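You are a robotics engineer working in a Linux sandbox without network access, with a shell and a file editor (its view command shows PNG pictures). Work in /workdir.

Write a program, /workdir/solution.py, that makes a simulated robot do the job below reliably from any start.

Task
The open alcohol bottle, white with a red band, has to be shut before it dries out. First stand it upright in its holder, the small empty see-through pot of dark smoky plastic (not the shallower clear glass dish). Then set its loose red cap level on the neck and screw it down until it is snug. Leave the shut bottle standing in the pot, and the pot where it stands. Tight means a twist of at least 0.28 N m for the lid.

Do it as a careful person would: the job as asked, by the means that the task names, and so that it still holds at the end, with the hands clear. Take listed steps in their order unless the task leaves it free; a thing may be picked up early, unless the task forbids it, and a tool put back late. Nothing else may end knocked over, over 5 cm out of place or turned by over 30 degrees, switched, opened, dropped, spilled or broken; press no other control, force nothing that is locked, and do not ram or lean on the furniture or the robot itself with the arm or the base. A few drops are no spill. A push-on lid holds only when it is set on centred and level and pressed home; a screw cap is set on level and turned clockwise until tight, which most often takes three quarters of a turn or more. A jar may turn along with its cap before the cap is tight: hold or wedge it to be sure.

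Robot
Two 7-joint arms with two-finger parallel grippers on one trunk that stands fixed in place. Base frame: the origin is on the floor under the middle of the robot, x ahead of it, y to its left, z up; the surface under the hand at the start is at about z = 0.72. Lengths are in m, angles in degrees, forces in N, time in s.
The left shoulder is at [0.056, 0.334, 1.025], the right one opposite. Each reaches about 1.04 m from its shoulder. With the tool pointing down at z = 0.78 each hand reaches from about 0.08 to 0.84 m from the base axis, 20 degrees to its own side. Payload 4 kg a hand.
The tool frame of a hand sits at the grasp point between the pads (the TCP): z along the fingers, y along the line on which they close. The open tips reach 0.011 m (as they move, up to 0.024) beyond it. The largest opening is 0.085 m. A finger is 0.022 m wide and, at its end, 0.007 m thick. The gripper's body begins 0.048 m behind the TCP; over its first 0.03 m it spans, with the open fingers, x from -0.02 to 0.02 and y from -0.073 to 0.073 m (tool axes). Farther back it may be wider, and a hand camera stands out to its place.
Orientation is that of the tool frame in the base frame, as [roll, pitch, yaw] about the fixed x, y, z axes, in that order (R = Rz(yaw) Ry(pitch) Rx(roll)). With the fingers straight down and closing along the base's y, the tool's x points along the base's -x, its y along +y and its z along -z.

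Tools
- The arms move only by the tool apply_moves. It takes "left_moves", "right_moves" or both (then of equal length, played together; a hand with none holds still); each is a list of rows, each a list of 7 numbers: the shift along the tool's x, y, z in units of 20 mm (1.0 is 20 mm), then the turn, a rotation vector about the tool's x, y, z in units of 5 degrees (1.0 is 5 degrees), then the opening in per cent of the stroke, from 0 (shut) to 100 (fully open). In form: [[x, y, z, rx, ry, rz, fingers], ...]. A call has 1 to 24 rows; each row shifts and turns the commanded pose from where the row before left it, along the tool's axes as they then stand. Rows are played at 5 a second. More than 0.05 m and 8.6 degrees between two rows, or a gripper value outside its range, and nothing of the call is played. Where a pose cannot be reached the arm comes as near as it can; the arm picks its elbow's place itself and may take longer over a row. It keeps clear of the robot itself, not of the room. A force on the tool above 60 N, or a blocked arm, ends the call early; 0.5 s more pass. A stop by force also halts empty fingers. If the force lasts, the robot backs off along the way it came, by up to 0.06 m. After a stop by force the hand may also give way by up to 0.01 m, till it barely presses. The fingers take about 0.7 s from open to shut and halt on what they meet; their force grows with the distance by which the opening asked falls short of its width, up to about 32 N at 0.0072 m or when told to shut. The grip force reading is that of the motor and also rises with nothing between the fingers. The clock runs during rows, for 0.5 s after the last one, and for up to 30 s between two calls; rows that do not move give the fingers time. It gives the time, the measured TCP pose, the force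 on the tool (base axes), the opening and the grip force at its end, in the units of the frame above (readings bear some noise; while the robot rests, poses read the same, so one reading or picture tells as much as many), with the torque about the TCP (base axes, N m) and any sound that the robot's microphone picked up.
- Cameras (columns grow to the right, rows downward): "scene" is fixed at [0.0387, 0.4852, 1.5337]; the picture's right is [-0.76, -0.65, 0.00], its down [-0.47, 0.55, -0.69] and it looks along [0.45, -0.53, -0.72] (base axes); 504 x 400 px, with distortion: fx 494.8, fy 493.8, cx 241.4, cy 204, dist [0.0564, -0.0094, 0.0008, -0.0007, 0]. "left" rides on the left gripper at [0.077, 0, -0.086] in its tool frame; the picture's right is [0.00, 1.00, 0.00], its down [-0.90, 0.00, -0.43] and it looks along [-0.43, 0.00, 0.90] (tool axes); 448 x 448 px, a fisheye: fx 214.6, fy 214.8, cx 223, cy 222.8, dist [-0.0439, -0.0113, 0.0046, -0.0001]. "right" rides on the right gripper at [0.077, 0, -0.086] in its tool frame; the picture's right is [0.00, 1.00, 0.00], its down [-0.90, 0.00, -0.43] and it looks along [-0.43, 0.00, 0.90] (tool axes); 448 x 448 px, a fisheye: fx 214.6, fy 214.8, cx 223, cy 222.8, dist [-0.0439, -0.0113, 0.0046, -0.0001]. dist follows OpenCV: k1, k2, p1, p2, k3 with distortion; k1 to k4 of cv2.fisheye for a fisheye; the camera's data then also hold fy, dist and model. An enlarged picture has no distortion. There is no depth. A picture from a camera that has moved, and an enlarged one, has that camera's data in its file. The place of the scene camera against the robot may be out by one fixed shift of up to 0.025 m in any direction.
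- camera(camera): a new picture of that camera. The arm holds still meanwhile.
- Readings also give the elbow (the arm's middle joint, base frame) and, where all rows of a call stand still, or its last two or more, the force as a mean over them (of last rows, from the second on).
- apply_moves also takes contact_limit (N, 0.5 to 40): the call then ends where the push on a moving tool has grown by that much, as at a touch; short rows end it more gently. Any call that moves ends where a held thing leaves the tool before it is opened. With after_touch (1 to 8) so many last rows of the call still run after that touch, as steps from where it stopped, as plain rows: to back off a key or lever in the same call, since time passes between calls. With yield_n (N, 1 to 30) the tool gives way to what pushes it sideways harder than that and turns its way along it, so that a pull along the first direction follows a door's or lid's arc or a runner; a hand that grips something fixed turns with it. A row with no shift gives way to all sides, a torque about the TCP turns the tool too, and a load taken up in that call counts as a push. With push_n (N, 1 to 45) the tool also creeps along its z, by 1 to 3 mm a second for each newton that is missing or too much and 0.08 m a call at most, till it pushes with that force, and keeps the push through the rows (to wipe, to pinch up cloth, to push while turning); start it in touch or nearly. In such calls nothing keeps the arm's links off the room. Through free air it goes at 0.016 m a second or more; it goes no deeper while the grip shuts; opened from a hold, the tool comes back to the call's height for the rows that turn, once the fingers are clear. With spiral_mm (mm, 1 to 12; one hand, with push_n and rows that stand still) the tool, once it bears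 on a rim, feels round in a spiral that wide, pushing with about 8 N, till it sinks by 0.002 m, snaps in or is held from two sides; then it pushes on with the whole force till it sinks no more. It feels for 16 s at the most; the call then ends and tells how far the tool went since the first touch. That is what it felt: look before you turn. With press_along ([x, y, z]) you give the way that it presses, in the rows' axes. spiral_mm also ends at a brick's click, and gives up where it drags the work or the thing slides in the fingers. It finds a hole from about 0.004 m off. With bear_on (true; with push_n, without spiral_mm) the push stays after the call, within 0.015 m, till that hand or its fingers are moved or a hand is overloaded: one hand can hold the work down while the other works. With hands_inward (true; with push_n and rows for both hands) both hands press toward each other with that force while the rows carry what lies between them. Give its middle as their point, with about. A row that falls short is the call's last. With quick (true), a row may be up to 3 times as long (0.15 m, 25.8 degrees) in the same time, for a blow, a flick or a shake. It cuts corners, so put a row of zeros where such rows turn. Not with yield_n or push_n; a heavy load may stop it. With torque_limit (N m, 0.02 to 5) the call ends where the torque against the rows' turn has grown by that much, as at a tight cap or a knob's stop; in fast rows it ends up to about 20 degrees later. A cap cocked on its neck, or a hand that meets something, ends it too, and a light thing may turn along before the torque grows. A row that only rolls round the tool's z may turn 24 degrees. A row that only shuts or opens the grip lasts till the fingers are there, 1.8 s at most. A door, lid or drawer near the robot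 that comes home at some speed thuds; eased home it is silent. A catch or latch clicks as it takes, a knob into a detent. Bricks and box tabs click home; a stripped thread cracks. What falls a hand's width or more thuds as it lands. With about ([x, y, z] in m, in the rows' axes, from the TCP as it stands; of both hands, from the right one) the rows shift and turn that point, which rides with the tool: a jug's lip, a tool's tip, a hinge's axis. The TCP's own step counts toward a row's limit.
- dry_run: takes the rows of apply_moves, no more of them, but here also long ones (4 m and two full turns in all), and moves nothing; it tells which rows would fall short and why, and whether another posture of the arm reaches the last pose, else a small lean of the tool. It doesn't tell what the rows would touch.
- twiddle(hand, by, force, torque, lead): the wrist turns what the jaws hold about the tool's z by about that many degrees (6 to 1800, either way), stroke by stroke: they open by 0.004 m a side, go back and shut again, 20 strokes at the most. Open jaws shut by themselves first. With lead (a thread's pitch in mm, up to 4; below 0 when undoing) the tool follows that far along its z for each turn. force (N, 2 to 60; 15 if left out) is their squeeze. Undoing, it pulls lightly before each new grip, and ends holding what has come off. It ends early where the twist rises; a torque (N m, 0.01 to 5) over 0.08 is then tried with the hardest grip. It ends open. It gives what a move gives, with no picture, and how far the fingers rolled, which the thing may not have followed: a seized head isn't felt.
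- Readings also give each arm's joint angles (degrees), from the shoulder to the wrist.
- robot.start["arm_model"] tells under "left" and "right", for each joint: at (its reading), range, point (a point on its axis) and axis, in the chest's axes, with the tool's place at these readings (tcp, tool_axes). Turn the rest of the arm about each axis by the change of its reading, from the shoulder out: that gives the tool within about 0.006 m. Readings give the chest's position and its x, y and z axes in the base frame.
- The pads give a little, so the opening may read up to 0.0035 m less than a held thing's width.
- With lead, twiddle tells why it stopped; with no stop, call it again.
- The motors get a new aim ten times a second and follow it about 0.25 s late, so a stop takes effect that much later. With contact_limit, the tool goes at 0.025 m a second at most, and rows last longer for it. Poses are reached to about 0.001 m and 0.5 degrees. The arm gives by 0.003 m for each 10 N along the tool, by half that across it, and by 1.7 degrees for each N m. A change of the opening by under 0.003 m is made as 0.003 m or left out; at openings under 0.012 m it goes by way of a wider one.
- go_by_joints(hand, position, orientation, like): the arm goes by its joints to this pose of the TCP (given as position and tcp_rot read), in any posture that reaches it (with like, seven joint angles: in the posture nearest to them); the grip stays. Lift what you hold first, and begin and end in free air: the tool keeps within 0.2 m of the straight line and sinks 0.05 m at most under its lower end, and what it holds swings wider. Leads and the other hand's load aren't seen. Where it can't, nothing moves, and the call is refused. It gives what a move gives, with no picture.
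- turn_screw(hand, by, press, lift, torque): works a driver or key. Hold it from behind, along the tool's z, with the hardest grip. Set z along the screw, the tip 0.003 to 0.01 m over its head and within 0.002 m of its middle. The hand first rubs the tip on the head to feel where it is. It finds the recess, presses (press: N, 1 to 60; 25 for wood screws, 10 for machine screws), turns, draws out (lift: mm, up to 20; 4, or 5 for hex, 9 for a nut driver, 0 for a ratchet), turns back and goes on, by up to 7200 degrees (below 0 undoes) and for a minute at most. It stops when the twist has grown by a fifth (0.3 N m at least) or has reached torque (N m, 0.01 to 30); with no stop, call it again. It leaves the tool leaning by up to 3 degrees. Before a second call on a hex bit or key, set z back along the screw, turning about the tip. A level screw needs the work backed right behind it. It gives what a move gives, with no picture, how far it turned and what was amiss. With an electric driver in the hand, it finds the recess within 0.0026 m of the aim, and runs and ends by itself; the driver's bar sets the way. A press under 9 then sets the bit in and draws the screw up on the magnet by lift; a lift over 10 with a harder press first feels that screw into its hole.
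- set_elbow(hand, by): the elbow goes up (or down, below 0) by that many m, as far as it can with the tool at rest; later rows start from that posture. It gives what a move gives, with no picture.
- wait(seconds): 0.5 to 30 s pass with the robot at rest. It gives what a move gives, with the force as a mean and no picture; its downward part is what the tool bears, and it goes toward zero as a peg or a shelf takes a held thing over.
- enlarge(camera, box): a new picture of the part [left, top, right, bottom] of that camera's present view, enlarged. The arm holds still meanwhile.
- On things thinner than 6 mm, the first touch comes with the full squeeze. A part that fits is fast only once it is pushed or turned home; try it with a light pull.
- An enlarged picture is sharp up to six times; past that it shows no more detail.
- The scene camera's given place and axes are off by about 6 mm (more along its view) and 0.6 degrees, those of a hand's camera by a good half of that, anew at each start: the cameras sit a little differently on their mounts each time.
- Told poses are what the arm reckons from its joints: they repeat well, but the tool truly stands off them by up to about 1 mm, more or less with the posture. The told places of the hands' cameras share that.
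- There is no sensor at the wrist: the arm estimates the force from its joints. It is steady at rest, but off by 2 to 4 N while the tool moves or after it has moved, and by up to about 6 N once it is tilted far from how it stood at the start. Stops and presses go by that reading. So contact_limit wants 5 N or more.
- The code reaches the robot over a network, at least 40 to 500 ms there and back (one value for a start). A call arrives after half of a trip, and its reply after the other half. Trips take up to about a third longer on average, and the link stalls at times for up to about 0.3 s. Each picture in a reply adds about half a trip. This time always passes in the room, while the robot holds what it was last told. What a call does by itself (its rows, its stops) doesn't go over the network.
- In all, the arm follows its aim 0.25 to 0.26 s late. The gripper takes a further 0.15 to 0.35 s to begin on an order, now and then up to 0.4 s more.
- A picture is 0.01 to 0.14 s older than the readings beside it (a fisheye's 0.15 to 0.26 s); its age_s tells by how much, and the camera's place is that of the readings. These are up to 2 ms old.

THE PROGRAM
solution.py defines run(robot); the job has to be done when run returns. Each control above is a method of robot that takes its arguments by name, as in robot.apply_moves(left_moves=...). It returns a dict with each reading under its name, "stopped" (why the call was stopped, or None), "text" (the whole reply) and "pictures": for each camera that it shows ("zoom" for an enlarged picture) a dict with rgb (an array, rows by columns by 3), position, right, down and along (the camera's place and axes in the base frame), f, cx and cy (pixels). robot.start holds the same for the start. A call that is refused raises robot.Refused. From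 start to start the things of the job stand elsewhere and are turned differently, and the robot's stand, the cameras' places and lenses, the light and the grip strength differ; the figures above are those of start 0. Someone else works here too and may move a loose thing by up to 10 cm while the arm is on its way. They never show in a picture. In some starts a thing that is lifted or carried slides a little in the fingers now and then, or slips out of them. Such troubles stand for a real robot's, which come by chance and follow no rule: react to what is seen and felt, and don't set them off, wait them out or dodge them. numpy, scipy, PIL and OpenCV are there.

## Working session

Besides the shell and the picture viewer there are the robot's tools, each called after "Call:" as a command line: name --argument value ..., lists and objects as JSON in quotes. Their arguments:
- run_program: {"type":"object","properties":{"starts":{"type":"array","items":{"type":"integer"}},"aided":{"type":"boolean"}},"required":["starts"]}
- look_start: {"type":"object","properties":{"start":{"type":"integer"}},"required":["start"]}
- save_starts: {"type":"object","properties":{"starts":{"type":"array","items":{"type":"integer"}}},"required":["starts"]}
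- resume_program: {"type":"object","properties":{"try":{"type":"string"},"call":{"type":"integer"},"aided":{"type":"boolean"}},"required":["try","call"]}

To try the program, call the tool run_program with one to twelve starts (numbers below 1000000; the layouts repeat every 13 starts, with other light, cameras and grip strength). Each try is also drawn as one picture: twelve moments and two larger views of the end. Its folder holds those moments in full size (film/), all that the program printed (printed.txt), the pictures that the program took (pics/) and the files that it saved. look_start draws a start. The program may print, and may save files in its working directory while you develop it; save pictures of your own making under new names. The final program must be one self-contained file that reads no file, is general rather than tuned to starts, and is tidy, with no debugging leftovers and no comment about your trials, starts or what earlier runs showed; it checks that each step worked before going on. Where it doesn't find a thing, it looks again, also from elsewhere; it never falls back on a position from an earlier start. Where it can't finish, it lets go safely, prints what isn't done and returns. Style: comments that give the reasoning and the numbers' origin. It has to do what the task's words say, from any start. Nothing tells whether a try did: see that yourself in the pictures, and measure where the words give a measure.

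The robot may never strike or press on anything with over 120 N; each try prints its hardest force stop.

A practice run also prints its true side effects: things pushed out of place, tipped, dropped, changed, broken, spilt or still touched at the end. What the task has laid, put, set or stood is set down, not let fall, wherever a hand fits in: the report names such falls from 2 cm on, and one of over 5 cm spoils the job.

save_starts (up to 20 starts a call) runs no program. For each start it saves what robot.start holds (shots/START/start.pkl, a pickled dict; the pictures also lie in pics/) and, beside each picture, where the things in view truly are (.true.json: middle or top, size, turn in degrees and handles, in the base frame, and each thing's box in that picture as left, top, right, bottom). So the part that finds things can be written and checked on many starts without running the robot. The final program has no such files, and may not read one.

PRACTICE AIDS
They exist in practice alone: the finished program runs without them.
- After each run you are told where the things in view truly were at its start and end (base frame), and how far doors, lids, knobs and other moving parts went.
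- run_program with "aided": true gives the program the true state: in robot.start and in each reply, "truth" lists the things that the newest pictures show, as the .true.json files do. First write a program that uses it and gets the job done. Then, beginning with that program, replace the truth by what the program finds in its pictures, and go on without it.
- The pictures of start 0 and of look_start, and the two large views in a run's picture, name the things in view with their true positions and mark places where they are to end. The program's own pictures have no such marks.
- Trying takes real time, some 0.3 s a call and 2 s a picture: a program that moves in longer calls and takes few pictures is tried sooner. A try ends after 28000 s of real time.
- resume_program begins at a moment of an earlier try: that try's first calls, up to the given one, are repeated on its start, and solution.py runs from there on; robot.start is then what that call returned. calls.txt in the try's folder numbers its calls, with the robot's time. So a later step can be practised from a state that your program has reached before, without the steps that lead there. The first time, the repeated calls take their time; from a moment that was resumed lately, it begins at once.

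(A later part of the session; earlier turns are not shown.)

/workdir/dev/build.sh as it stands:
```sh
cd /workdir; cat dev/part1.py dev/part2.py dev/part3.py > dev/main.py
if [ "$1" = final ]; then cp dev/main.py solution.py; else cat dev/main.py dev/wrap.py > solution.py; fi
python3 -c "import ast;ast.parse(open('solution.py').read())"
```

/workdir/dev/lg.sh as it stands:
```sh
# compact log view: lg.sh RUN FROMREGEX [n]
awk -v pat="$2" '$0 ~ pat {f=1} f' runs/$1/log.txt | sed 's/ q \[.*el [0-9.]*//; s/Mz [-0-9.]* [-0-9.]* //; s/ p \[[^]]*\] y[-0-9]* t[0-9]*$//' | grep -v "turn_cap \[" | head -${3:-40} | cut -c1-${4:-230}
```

Call:
resume_program --try "015_start5" --call 102 --aided true

```text
start 5: the program ran to its end; ended at 404 s after 158 calls; force stops 0; side effects: none; picture: runs/023_start5/film.png
truly, at the start (base frame, m): alcohol bottle middle [0.383, -0.092, 0.794], turned -144.0 degrees; dark jar top [0.476, 0.381, 0.724], turned 80.0 degrees; lid middle [0.598, -0.115, 0.863], turned -90.0 degrees; board scrubbing brush middle [0.602, 0.205, 0.728], turned 90.0 degrees; glass dish middle [0.632, 0.035, 0.737], turned 90.0 degrees; yellow power board middle [0.686, 0.272, 0.753], turned 96.0 degrees; smoky plastic pot middle [0.476, 0.381, 0.745], turned 80.0 degrees; distilled water bottle middle [0.598, -0.115, 0.794], turned -90.0 degrees; lid middle [0.47, -0.12, 0.728], turned 90.0 degrees; wire clip jaw middle [0.772, 0.085, 0.726], turned to -0.0 degrees (shut 0.0, open 26.0); flux paste box middle [0.794, 0.201, 0.735], turned 138.0 degrees; blue tape roll middle [0.764, 0.336, 0.735], turned 90.0 degrees; red parts tray middle [0.613, -0.245, 0.729], turned 90.0 degrees; disc thermostat middle [0.588, -0.355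, 0.729], turned 90.0 degrees; dusting brush middle [0.859, 0.285, 0.793], turned -107.0 degrees; blue spare relay middle [0.64, -0.355, 0.732], turned 90.0 degrees
truly, at the end (base frame, m): alcohol bottle middle [0.476, 0.381, 0.798], turned -84.0 degrees; lid middle [0.476, 0.381, 0.867], turned 54.0 degrees; smoky plastic pot middle [0.476, 0.381, 0.745], turned 80.0 degrees; board scrubbing brush middle [0.602, 0.205, 0.728], turned 90.0 degrees; yellow power board middle [0.686, 0.272, 0.753], turned 96.0 degrees; scorched short fuse middle [0.658, 0.208, 0.728], turned 96.0 degrees; blue tape roll middle [0.764, 0.336, 0.735], turned 90.0 degrees; rectifier diode middle [0.577, -0.482, 0.726], turned 90.0 degrees; glass dish middle [0.632, 0.035, 0.737], turned 90.0 degrees; cement resistor middle [0.605, -0.482, 0.728], turned 90.0 degrees; flux paste box middle [0.794, 0.201, 0.735], turned 138.0 degrees; grey AA cell middle [0.58, -0.418, 0.731], turned 90.0 degrees; pink knob middle [0.57, 0.64, 0.728], turned 90.0 degrees; open tin of tip tinner middle [0.675, 0.59, 0.726], turned 90.0 degrees; dusting brush middle [0.859, 0.285, 0.793], turned -107.0 degrees; brown ceramic fuse middle [0.632, -0.49, 0.727], turned 90.0 degrees
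truly, parts that move: wire clip jaw turns from 0 (shut) to 26 (open) degrees: -0 at the start, -0 to -0 on the way, -0 at the end; temperature dial turns from -120 (shut) to 120 (open) degrees: -120 at the start, -120 to -120 on the way, -120 at the end
The cap is tight, at a twist of about 0.71 N m.
Done: the shut bottle stands in its pot.
```

```bash
cd /workdir; sh dev/lg.sh 023_start5 "." 110 260 | grep -v "fit_edges bottle\|candidates"
```

```text
 152.1    # fit_edges cap p004 [588.0, 332.0, 736.2] lean 90.1
 152.1    # fit_loose_cap  p004 [582.7, 338.0, 721.2] lean 89.9
 152.1    # plan_cap  p004 (-0.0010, left, 0, 130.9891, 157.1053, [383.0, -92.0, 720.0], -50)
 155.1 r set_cap>fetch_cap>reach_for>park>travel [0.36, -0.5801, 1.05] yaw 50.9 F [0.2, 0.9, -0.2] op 0.0852 0.1   b [0.477, 0.38, 0.798] y-84 t0 c [0.583, 0.336, 0.735] y-139 t90
 161.6 l set_cap>fetch_cap>reach_for>calibrate>travel [0.4763, 0.3824, 0.9897] yaw -113.5 F [-1.7, 0.7, -0.3] op 0.0509 0.1   b [0.477, 0.38, 0.798] y-84 t0 c [0.583, 0.336, 0.735] y-139 t90
 163.2 l et_cap>fetch_cap>reach_for>calibrate>travel>move [0.4761, 0.3821, 0.9202] yaw -113.5 F [-0.3, -1.1, -0.1] op 0.0509 0.0   b [0.477, 0.38, 0.798] y-84 t0 c [0.583, 0.336, 0.735] y-139 t90
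 164.2 l set_cap>fetch_cap>reach_for>calibrate>move [0.4761, 0.3822, 0.9204] yaw -113.5 F [-0.3, -0.9, 0.0] op 0.0509 0.0   b [0.477, 0.38, 0.798] y-84 t0 c [0.583, 0.336, 0.735] y-139 t90
 169.6 l set_cap>fetch_cap>reach_for>calibrate>move [0.4766, 0.3818, 0.9203] yaw 6.5 F [-1.7, -1.1, -1.9] op 0.0509 0.1   b [0.477, 0.38, 0.798] y-84 t0 c [0.583, 0.336, 0.735] y-139 t90
 174.9 l set_cap>fetch_cap>reach_for>calibrate>move [0.4764, 0.3819, 0.9206] yaw 126.7 F [-0.6, 1.0, -3.1] op 0.0509 0.1   b [0.477, 0.38, 0.798] y-84 t0 c [0.583, 0.336, 0.735] y-139 t90
 174.9    # calibrate [0.1, 2.3, 0.9] p010 None
 174.9    # plan_cap  p010 (0.0010, left, 0, 130.9891, 157.1053, [383.0, -92.0, 720.0], -50)
 177.5 l set_cap>fetch_cap>reach_for>travel>rise>move [0.4763, 0.3822, 0.9903] yaw 126.5 F [0.6, -1.2, 0.2] op 0.0509 0.1   b [0.477, 0.38, 0.798] y-84 t0 c [0.583, 0.336, 0.735] y-139 t90
 186.2 l set_cap>fetch_cap>reach_for>travel [0.5823, 0.3377, 0.9897] yaw -48.9 F [-1.3, 1.2, 0.3] op 0.0509 0.2   b [0.477, 0.38, 0.798] y-84 t0 c [0.583, 0.336, 0.735] y-139 t90
 187.8 l set_cap>fetch_cap>reach_for>travel>move [0.583, 0.338, 0.9203] yaw -48.8 F [-0.9, -2.3, -1.4] op 0.0509 0.1   b [0.477, 0.38, 0.798] y-84 t0 c [0.583, 0.336, 0.735] y-139 t90
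 188.7 l set_cap>fetch_cap>reach_for>move [0.583, 0.3379, 0.9202] yaw -48.8 F [-0.6, -2.3, -1.0] op 0.0509 0.1   b [0.477, 0.38, 0.798] y-84 t0 c [0.583, 0.336, 0.735] y-139 t90
 188.7    # fit_edges cap p012 [587.2, 329.4, 734.5] lean 90.5
 188.7    # fit_loose_cap  p012 [582.0, 335.4, 719.4] lean 89.5
 191.8 l set_cap>fetch_cap>reach_for>move [0.5819, 0.3349, 0.809] yaw -48.8 F [0.4, 0.4, -0.1] op 0.0509 0.0   b [0.477, 0.38, 0.798] y-84 t0 c [0.583, 0.336, 0.735] y-139 t90
 191.8    # fit_edges cap p014 [586.8, 329.5, 734.6] lean 90.6
 191.8    # fit_loose_cap  p014 [581.5, 335.6, 719.5] lean 89.4
 196.1 l set_cap>fetch_cap>take>lower>move [0.5818, 0.3343, 0.7469] yaw -48.8 F [-2.2, -1.1, -0.3] op 0.0509 0.1   b [0.477, 0.38, 0.798] y-84 t0 c [0.583, 0.336, 0.735] y-139 t90
 198.2 l set_cap>fetch_cap>take>shut_on [0.5818, 0.3344, 0.7473] yaw -48.8 F [-2.3, -1.3, -0.3] op 0.0293 26.9   b [0.477, 0.38, 0.798] y-84 t0 c [0.582, 0.335, 0.735] y-139 t90
 199.4 l set_cap>fetch_cap>carry_cap>rise>move [0.5815, 0.3347, 0.7857] yaw -48.8 F [-1.3, -0.3, -1.7] op 0.0293 26.8   b [0.477, 0.38, 0.798] y-84 t0 c [0.582, 0.335, 0.773] y-139 t90
 199.4    # low_way  p014 ([581.5, 334.7, 785.7, 130989.1], [383.0, -92.0, 786.0, 157105.3])
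 205.0 l set_cap>fetch_cap>carry_cap>move [0.4224, -0.0057, 0.787] yaw -28.4 F [-0.2, 0.3, -0.5] op 0.0293 26.9   b [0.477, 0.38, 0.798] y-84 t0 c [0.423, -0.006, 0.775] y-118 t90
 207.0 l set_cap>fetch_cap>carry_cap>move [0.3814, -0.0909, 0.787] yaw -23.2 F [-1.3, -1.9, -2.0] op 0.0293 26.6   b [0.477, 0.38, 0.798] y-84 t0 c [0.382, -0.091, 0.775] y-112 t90
 209.2 l set_cap>fetch_cap>carry_cap>rise>move [0.3817, -0.0908, 0.9258] yaw -23.2 F [-1.6, -1.7, -1.1] op 0.0293 26.5   b [0.477, 0.38, 0.798] y-84 t0 c [0.382, -0.091, 0.914] y-112 t90
 210.2 l set_cap>fetch_cap>carry_cap>move [0.3829, -0.0912, 0.924] yaw -23.2 F [-0.7, -1.4, -1.0] op 0.0293 27.3   b [0.477, 0.38, 0.798] y-84 t0 c [0.383, -0.092, 0.912] y-112 t90
 215.8 l set_cap>fetch_cap>carry_cap>move [0.3824, -0.0923, 0.9242] yaw -22.8 F [-0.9, -0.7, 0.3] op 0.0293 26.3   b [0.477, 0.38, 0.798] y-84 t0 c [0.391, -0.096, 0.916] y-59 t40
 221.4 l set_cap>fetch_cap>lower>move [0.3827, -0.0927, 0.805] yaw -22.8 F [-1.1, 0.7, -1.4] op 0.0293 26.8   b [0.477, 0.38, 0.798] y-84 t0 c [0.392, -0.096, 0.797] y-59 t40
 225.1 l set_cap>fetch_cap>lower>move [0.383, -0.0927, 0.7438] yaw -22.8 F [-0.6, -1.6, -1.0] op 0.0293 26.8 STOP stopped in row 14 (left hand): the force on the tool changed by as much as   b [0.477, 0.38, 0.798] y-84 t0 c [0.392, -0.097, 0.736] y-59 t40
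 226.7 l set_cap>fetch_cap>open [0.3831, -0.0928, 0.7437] yaw -22.7 F [-0.5, -1.5, -1.0] op 0.0511 0.0   b [0.477, 0.38, 0.798] y-84 t0 c [0.376, -0.096, 0.728] y-37 t0
 229.5 l set_cap>fetch_cap>rise>move [0.3821, -0.0914, 0.9251] yaw -22.8 F [1.8, -1.4, -1.3] op 0.0511 0.0   b [0.477, 0.38, 0.798] y-84 t0 c [0.376, -0.096, 0.728] y-37 t0
 232.0 l set_cap>fetch_cap>move [0.3821, -0.0919, 0.9248] yaw -23.0 F [0.0, -1.0, -1.7] op 0.0511 0.1   b [0.477, 0.38, 0.798] y-84 t0 c [0.376, -0.096, 0.728] y-37 t0
 232.0    # fit_edges cap p016 [374.0, -95.6, 718.0] lean 0.0
 232.0    # fit_loose_cap  p016 [374.0, -95.6, 718.0] lean 0.0
 232.0    # plan_cap  p016 (0.0320, left, 0, 126.1037, 126.1634, None, None)
 232.0    # calibrate [0.1, 2.3, 0.9] p016 None
 232.0    # plan_cap  p016 (0.0320, left, 0, 126.1037, 126.1634, None, None)
 234.7 l set_cap>fetch_cap>reach_for>travel>rise>move [0.3821, -0.0918, 0.9903] yaw -22.9 F [-2.2, -1.9, -0.6] op 0.0511 0.0   b [0.477, 0.38, 0.798] y-84 t0 c [0.376, -0.096, 0.728] y-37 t0
 238.7 l set_cap>fetch_cap>reach_for>travel [0.3736, -0.0953, 0.9897] yaw -53.8 F [-0.8, -0.3, -1.0] op 0.0511 0.1   b [0.477, 0.38, 0.798] y-84 t0 c [0.376, -0.096, 0.728] y-37 t0
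 240.3 l set_cap>fetch_cap>reach_for>travel>move [0.3743, -0.0959, 0.9195] yaw -53.8 F [-2.0, -1.8, -0.9] op 0.0511 0.1   b [0.477, 0.38, 0.798] y-84 t0 c [0.376, -0.096, 0.728] y-37 t0
 241.3 l set_cap>fetch_cap>reach_for>move [0.3744, -0.0958, 0.9213] yaw -53.8 F [-1.7, -1.8, -1.5] op 0.0511 0.0   b [0.477, 0.38, 0.798] y-84 t0 c [0.376, -0.096, 0.728] y-37 t0
 241.3    # fit_edges cap p018 [374.0, -95.3, 717.1] lean 0.0
 241.3    # fit_loose_cap  p018 [374.0, -95.3, 717.1] lean 0.0
 241.3    # fit_edges water bottle p019 [596.9, -114.3, 718.7] lean 0.0
 244.7 l set_cap>fetch_cap>reach_for>move [0.3739, -0.0949, 0.8098] yaw -53.8 F [0.0, 0.7, -0.3] op 0.0511 0.1   b [0.477, 0.38, 0.798] y-84 t0 c [0.376, -0.096, 0.728] y-37 t0
 244.7    # fit_edges cap p021 [374.0, -95.5, 718.8] lean 0.0
 244.7    # fit_loose_cap  p021 [374.0, -95.5, 718.8] lean 0.0
 249.1 l set_cap>fetch_cap>take>lower>move [0.3732, -0.095, 0.7459] yaw -53.8 F [-0.5, -0.9, -0.9] op 0.0511 0.1   b [0.477, 0.38, 0.798] y-84 t0 c [0.376, -0.096, 0.728] y-37 t0
 251.0 l set_cap>fetch_cap>take>shut_on [0.3731, -0.095, 0.7459] yaw -53.8 F [-0.5, -1.0, -1.0] op 0.0295 26.0   b [0.477, 0.38, 0.798] y-84 t0 c [0.375, -0.097, 0.728] y-37 t0
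 251.0    # fit_edges cap p023 [373.0, -96.6, 719.3] lean 0.0
 251.0    # fit_edges cap p023 [373.2, -96.9, 720.0] lean 0.0
 251.0    # cap_in_hand  p023 ([373.2, -96.9, 720.0], -0.0007)
 253.3 l set_cap>carry_cap>rise>move [0.3735, -0.0952, 0.7866] yaw -53.8 F [0.4, -0.6, -0.1] op 0.0295 27.2   b [0.477, 0.38, 0.798] y-84 t0 c [0.375, -0.097, 0.769] y-37 t0
 253.3    # low_way  p023 ([373.5, -95.2, 786.6, 126103.7], [454.5, 283.2, 786.1, 126151.2])
 259.0 l set_cap>carry_cap>move [0.4528, 0.2691, 0.7865] yaw -53.8 F [-2.4, 1.2, -2.1] op 0.0295 26.9   b [0.477, 0.38, 0.798] y-84 t0 c [0.454, 0.268, 0.769] y-37 t0
 260.0 l set_cap>carry_cap>move [0.4558, 0.284, 0.7865] yaw -53.8 F [-1.1, -1.5, -1.0] op 0.0295 26.9   b [0.477, 0.38, 0.798] y-84 t0 c [0.457, 0.283, 0.769] y-37 t0
 262.2 l set_cap>carry_cap>rise>move [0.4559, 0.2837, 0.9253] yaw -53.8 F [-0.3, 0.7, -0.2] op 0.0295 26.4   b [0.477, 0.38, 0.798] y-84 t0 c [0.457, 0.282, 0.907] y-37 t0
 264.4 l set_cap>carry_cap>move [0.4749, 0.3803, 0.925] yaw -53.8 F [-1.8, -2.6, 0.1] op 0.0295 26.4   b [0.477, 0.38, 0.798] y-84 t0 c [0.477, 0.379, 0.907] y-37 t0
 266.7    # neck_view  p027 [475.2, 379.9, 872.0]
 266.7    # fit_edges cap p028 [474.5, 378.6, 898.5] lean 0.0
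 266.7    # fit_edges cap p028 [474.7, 378.3, 899.0] lean 0.0
 266.7    # cap_in_hand  p028 ([474.7, 378.3, 899.0], -0.0007)
 269.6 l set_cap>move [0.4765, 0.3812, 0.9031] yaw -53.8 F [-0.9, -2.0, -1.4] op 0.0295 26.5   b [0.477, 0.38, 0.798] y-84 t0 c [0.478, 0.38, 0.885] y-37 t0
 270.9    # neck_view  p030 [475.3, 379.7, 872.0]
 270.9    # fit_edges cap p031 [475.9, 379.9, 876.0] lean 0.0
 270.9    # fit_edges cap p031 [476.3, 379.3, 877.2] lean 0.0
 270.9    # cap_in_hand  p031 ([476.3, 379.3, 877.2], -0.0007)
 273.2 l set_cap>move [0.4764, 0.3812, 0.9031] yaw -53.8 F [-0.8, -1.9, -1.4] op 0.0295 27.1   b [0.477, 0.38, 0.798] y-84 t0 c [0.478, 0.38, 0.885] y-37 t0
 274.5    # neck_view  p033 [475.3, 379.7, 872.0]
 274.5    # fit_edges cap p034 [475.9, 379.9, 876.0] lean 0.0
 274.5    # fit_edges cap p034 [476.3, 379.3, 877.2] lean 0.0
 274.5    # cap_in_hand  p034 ([476.3, 379.3, 877.2], -0.0007)
 278.7 l set_cap>lower>move [0.4754, 0.3812, 0.888] yaw -53.8 F [-2.5, -1.6, -1.5] op 0.0295 26.2 STOP stopped in row 10 (left hand): the force on the tool changed by as much as   b [0.477, 0.38, 0.798] y-84 t0 c [0.477, 0.38, 0.87] y-37 t0
 280.1 l set_cap>open [0.4754, 0.3813, 0.888] yaw -53.8 F [-2.4, -1.6, -1.9] op 0.0516 0.0   b [0.477, 0.38, 0.798] y-84 t0 c [0.477, 0.38, 0.87] y-37 t0
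 281.3 l set_cap>rise>move [0.4748, 0.3808, 0.9206] yaw -53.8 F [-1.1, -0.4, -0.8] op 0.0516 0.1   b [0.477, 0.38, 0.798] y-84 t0 c [0.477, 0.38, 0.87] y-37 t0
 281.3    # calibrate [0.1, 2.3, 0.9] p034 None
 282.9 l tighten>hold_bottle>travel>rise>move [0.4752, 0.3809, 0.9894] yaw -53.8 F [-0.2, -0.8, -1.7] op 0.0516 0.0   b [0.477, 0.38, 0.798] y-84 t0 c [0.477, 0.38, 0.87] y-37 t0
 289.8 l tighten>hold_bottle>travel [0.4753, 0.3801, 0.9898] yaw 65.2 F [-2.2, -0.8, -0.1] op 0.0516 0.0   b [0.477, 0.38, 0.798] y-84 t0 c [0.477, 0.38, 0.87] y-37 t0
 291.5 l tighten>hold_bottle>travel>move [0.4753, 0.3797, 0.9201] yaw 65.1 F [-0.9, -0.9, -0.5] op 0.0516 0.1   b [0.477, 0.38, 0.798] y-84 t0 c [0.477, 0.38, 0.87] y-37 t0
 294.4 l tighten>hold_bottle>move [0.5264, 0.4892, 0.9249] yaw 65.2 F [-1.5, -0.5, -0.7] op 0.0516 0.0   b [0.477, 0.38, 0.798] y-84 t0 c [0.477, 0.38, 0.87] y-37 t0
 303.2 r tighten>hold_bottle>travel [0.454, 0.3347, 0.9896] yaw 66.9 F [3.0, -1.4, 0.4] op 0.0852 0.0   b [0.477, 0.38, 0.798] y-84 t0 c [0.477, 0.38, 0.87] y-37 t0
 307.8 r tighten>hold_bottle>lower>move [0.4545, 0.3352, 0.8984] yaw 66.6 F [2.4, -0.7, 2.6] op 0.0852 0.1   b [0.477, 0.38, 0.798] y-84 t0 c [0.477, 0.38, 0.87] y-37 t0
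 312.8 r tighten>hold_bottle>lower>move [0.4543, 0.3344, 0.7972] yaw 66.6 F [2.5, -0.8, 1.5] op 0.0852 0.1   b [0.477, 0.38, 0.798] y-84 t0 c [0.477, 0.38, 0.87] y-37 t0
 315.4 r tighten>hold_bottle>move [0.4739, 0.3756, 0.7985] yaw 66.7 F [2.7, -1.3, 1.8] op 0.0852 0.0   b [0.477, 0.38, 0.798] y-84 t0 c [0.477, 0.38, 0.87] y-37 t0
```

View /workdir/runs/023_start5/film.png

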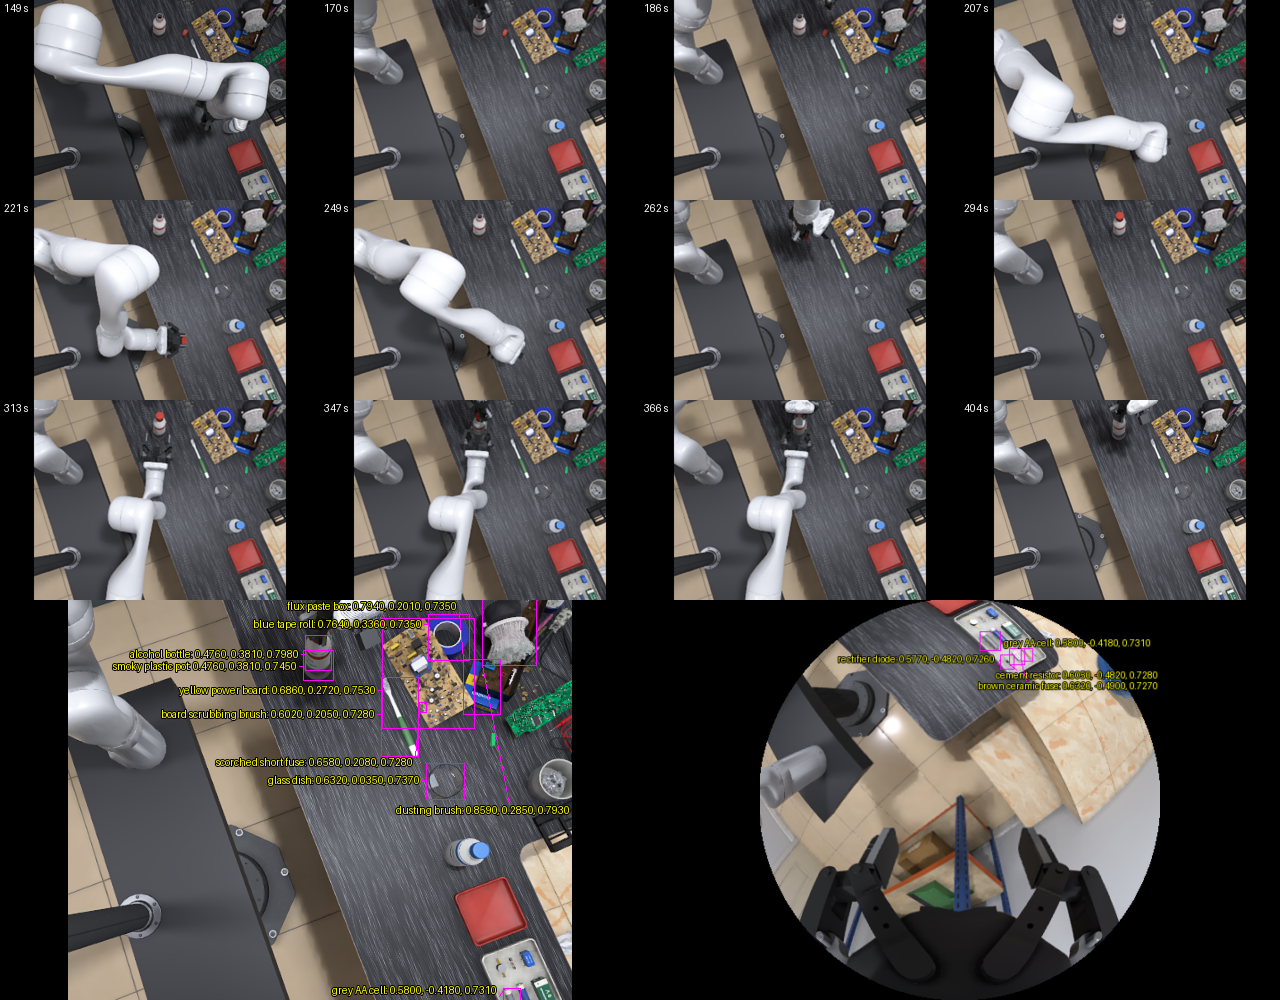

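```bash
cd /workdir; sh dev/build.sh
```

```text
(no output)
```

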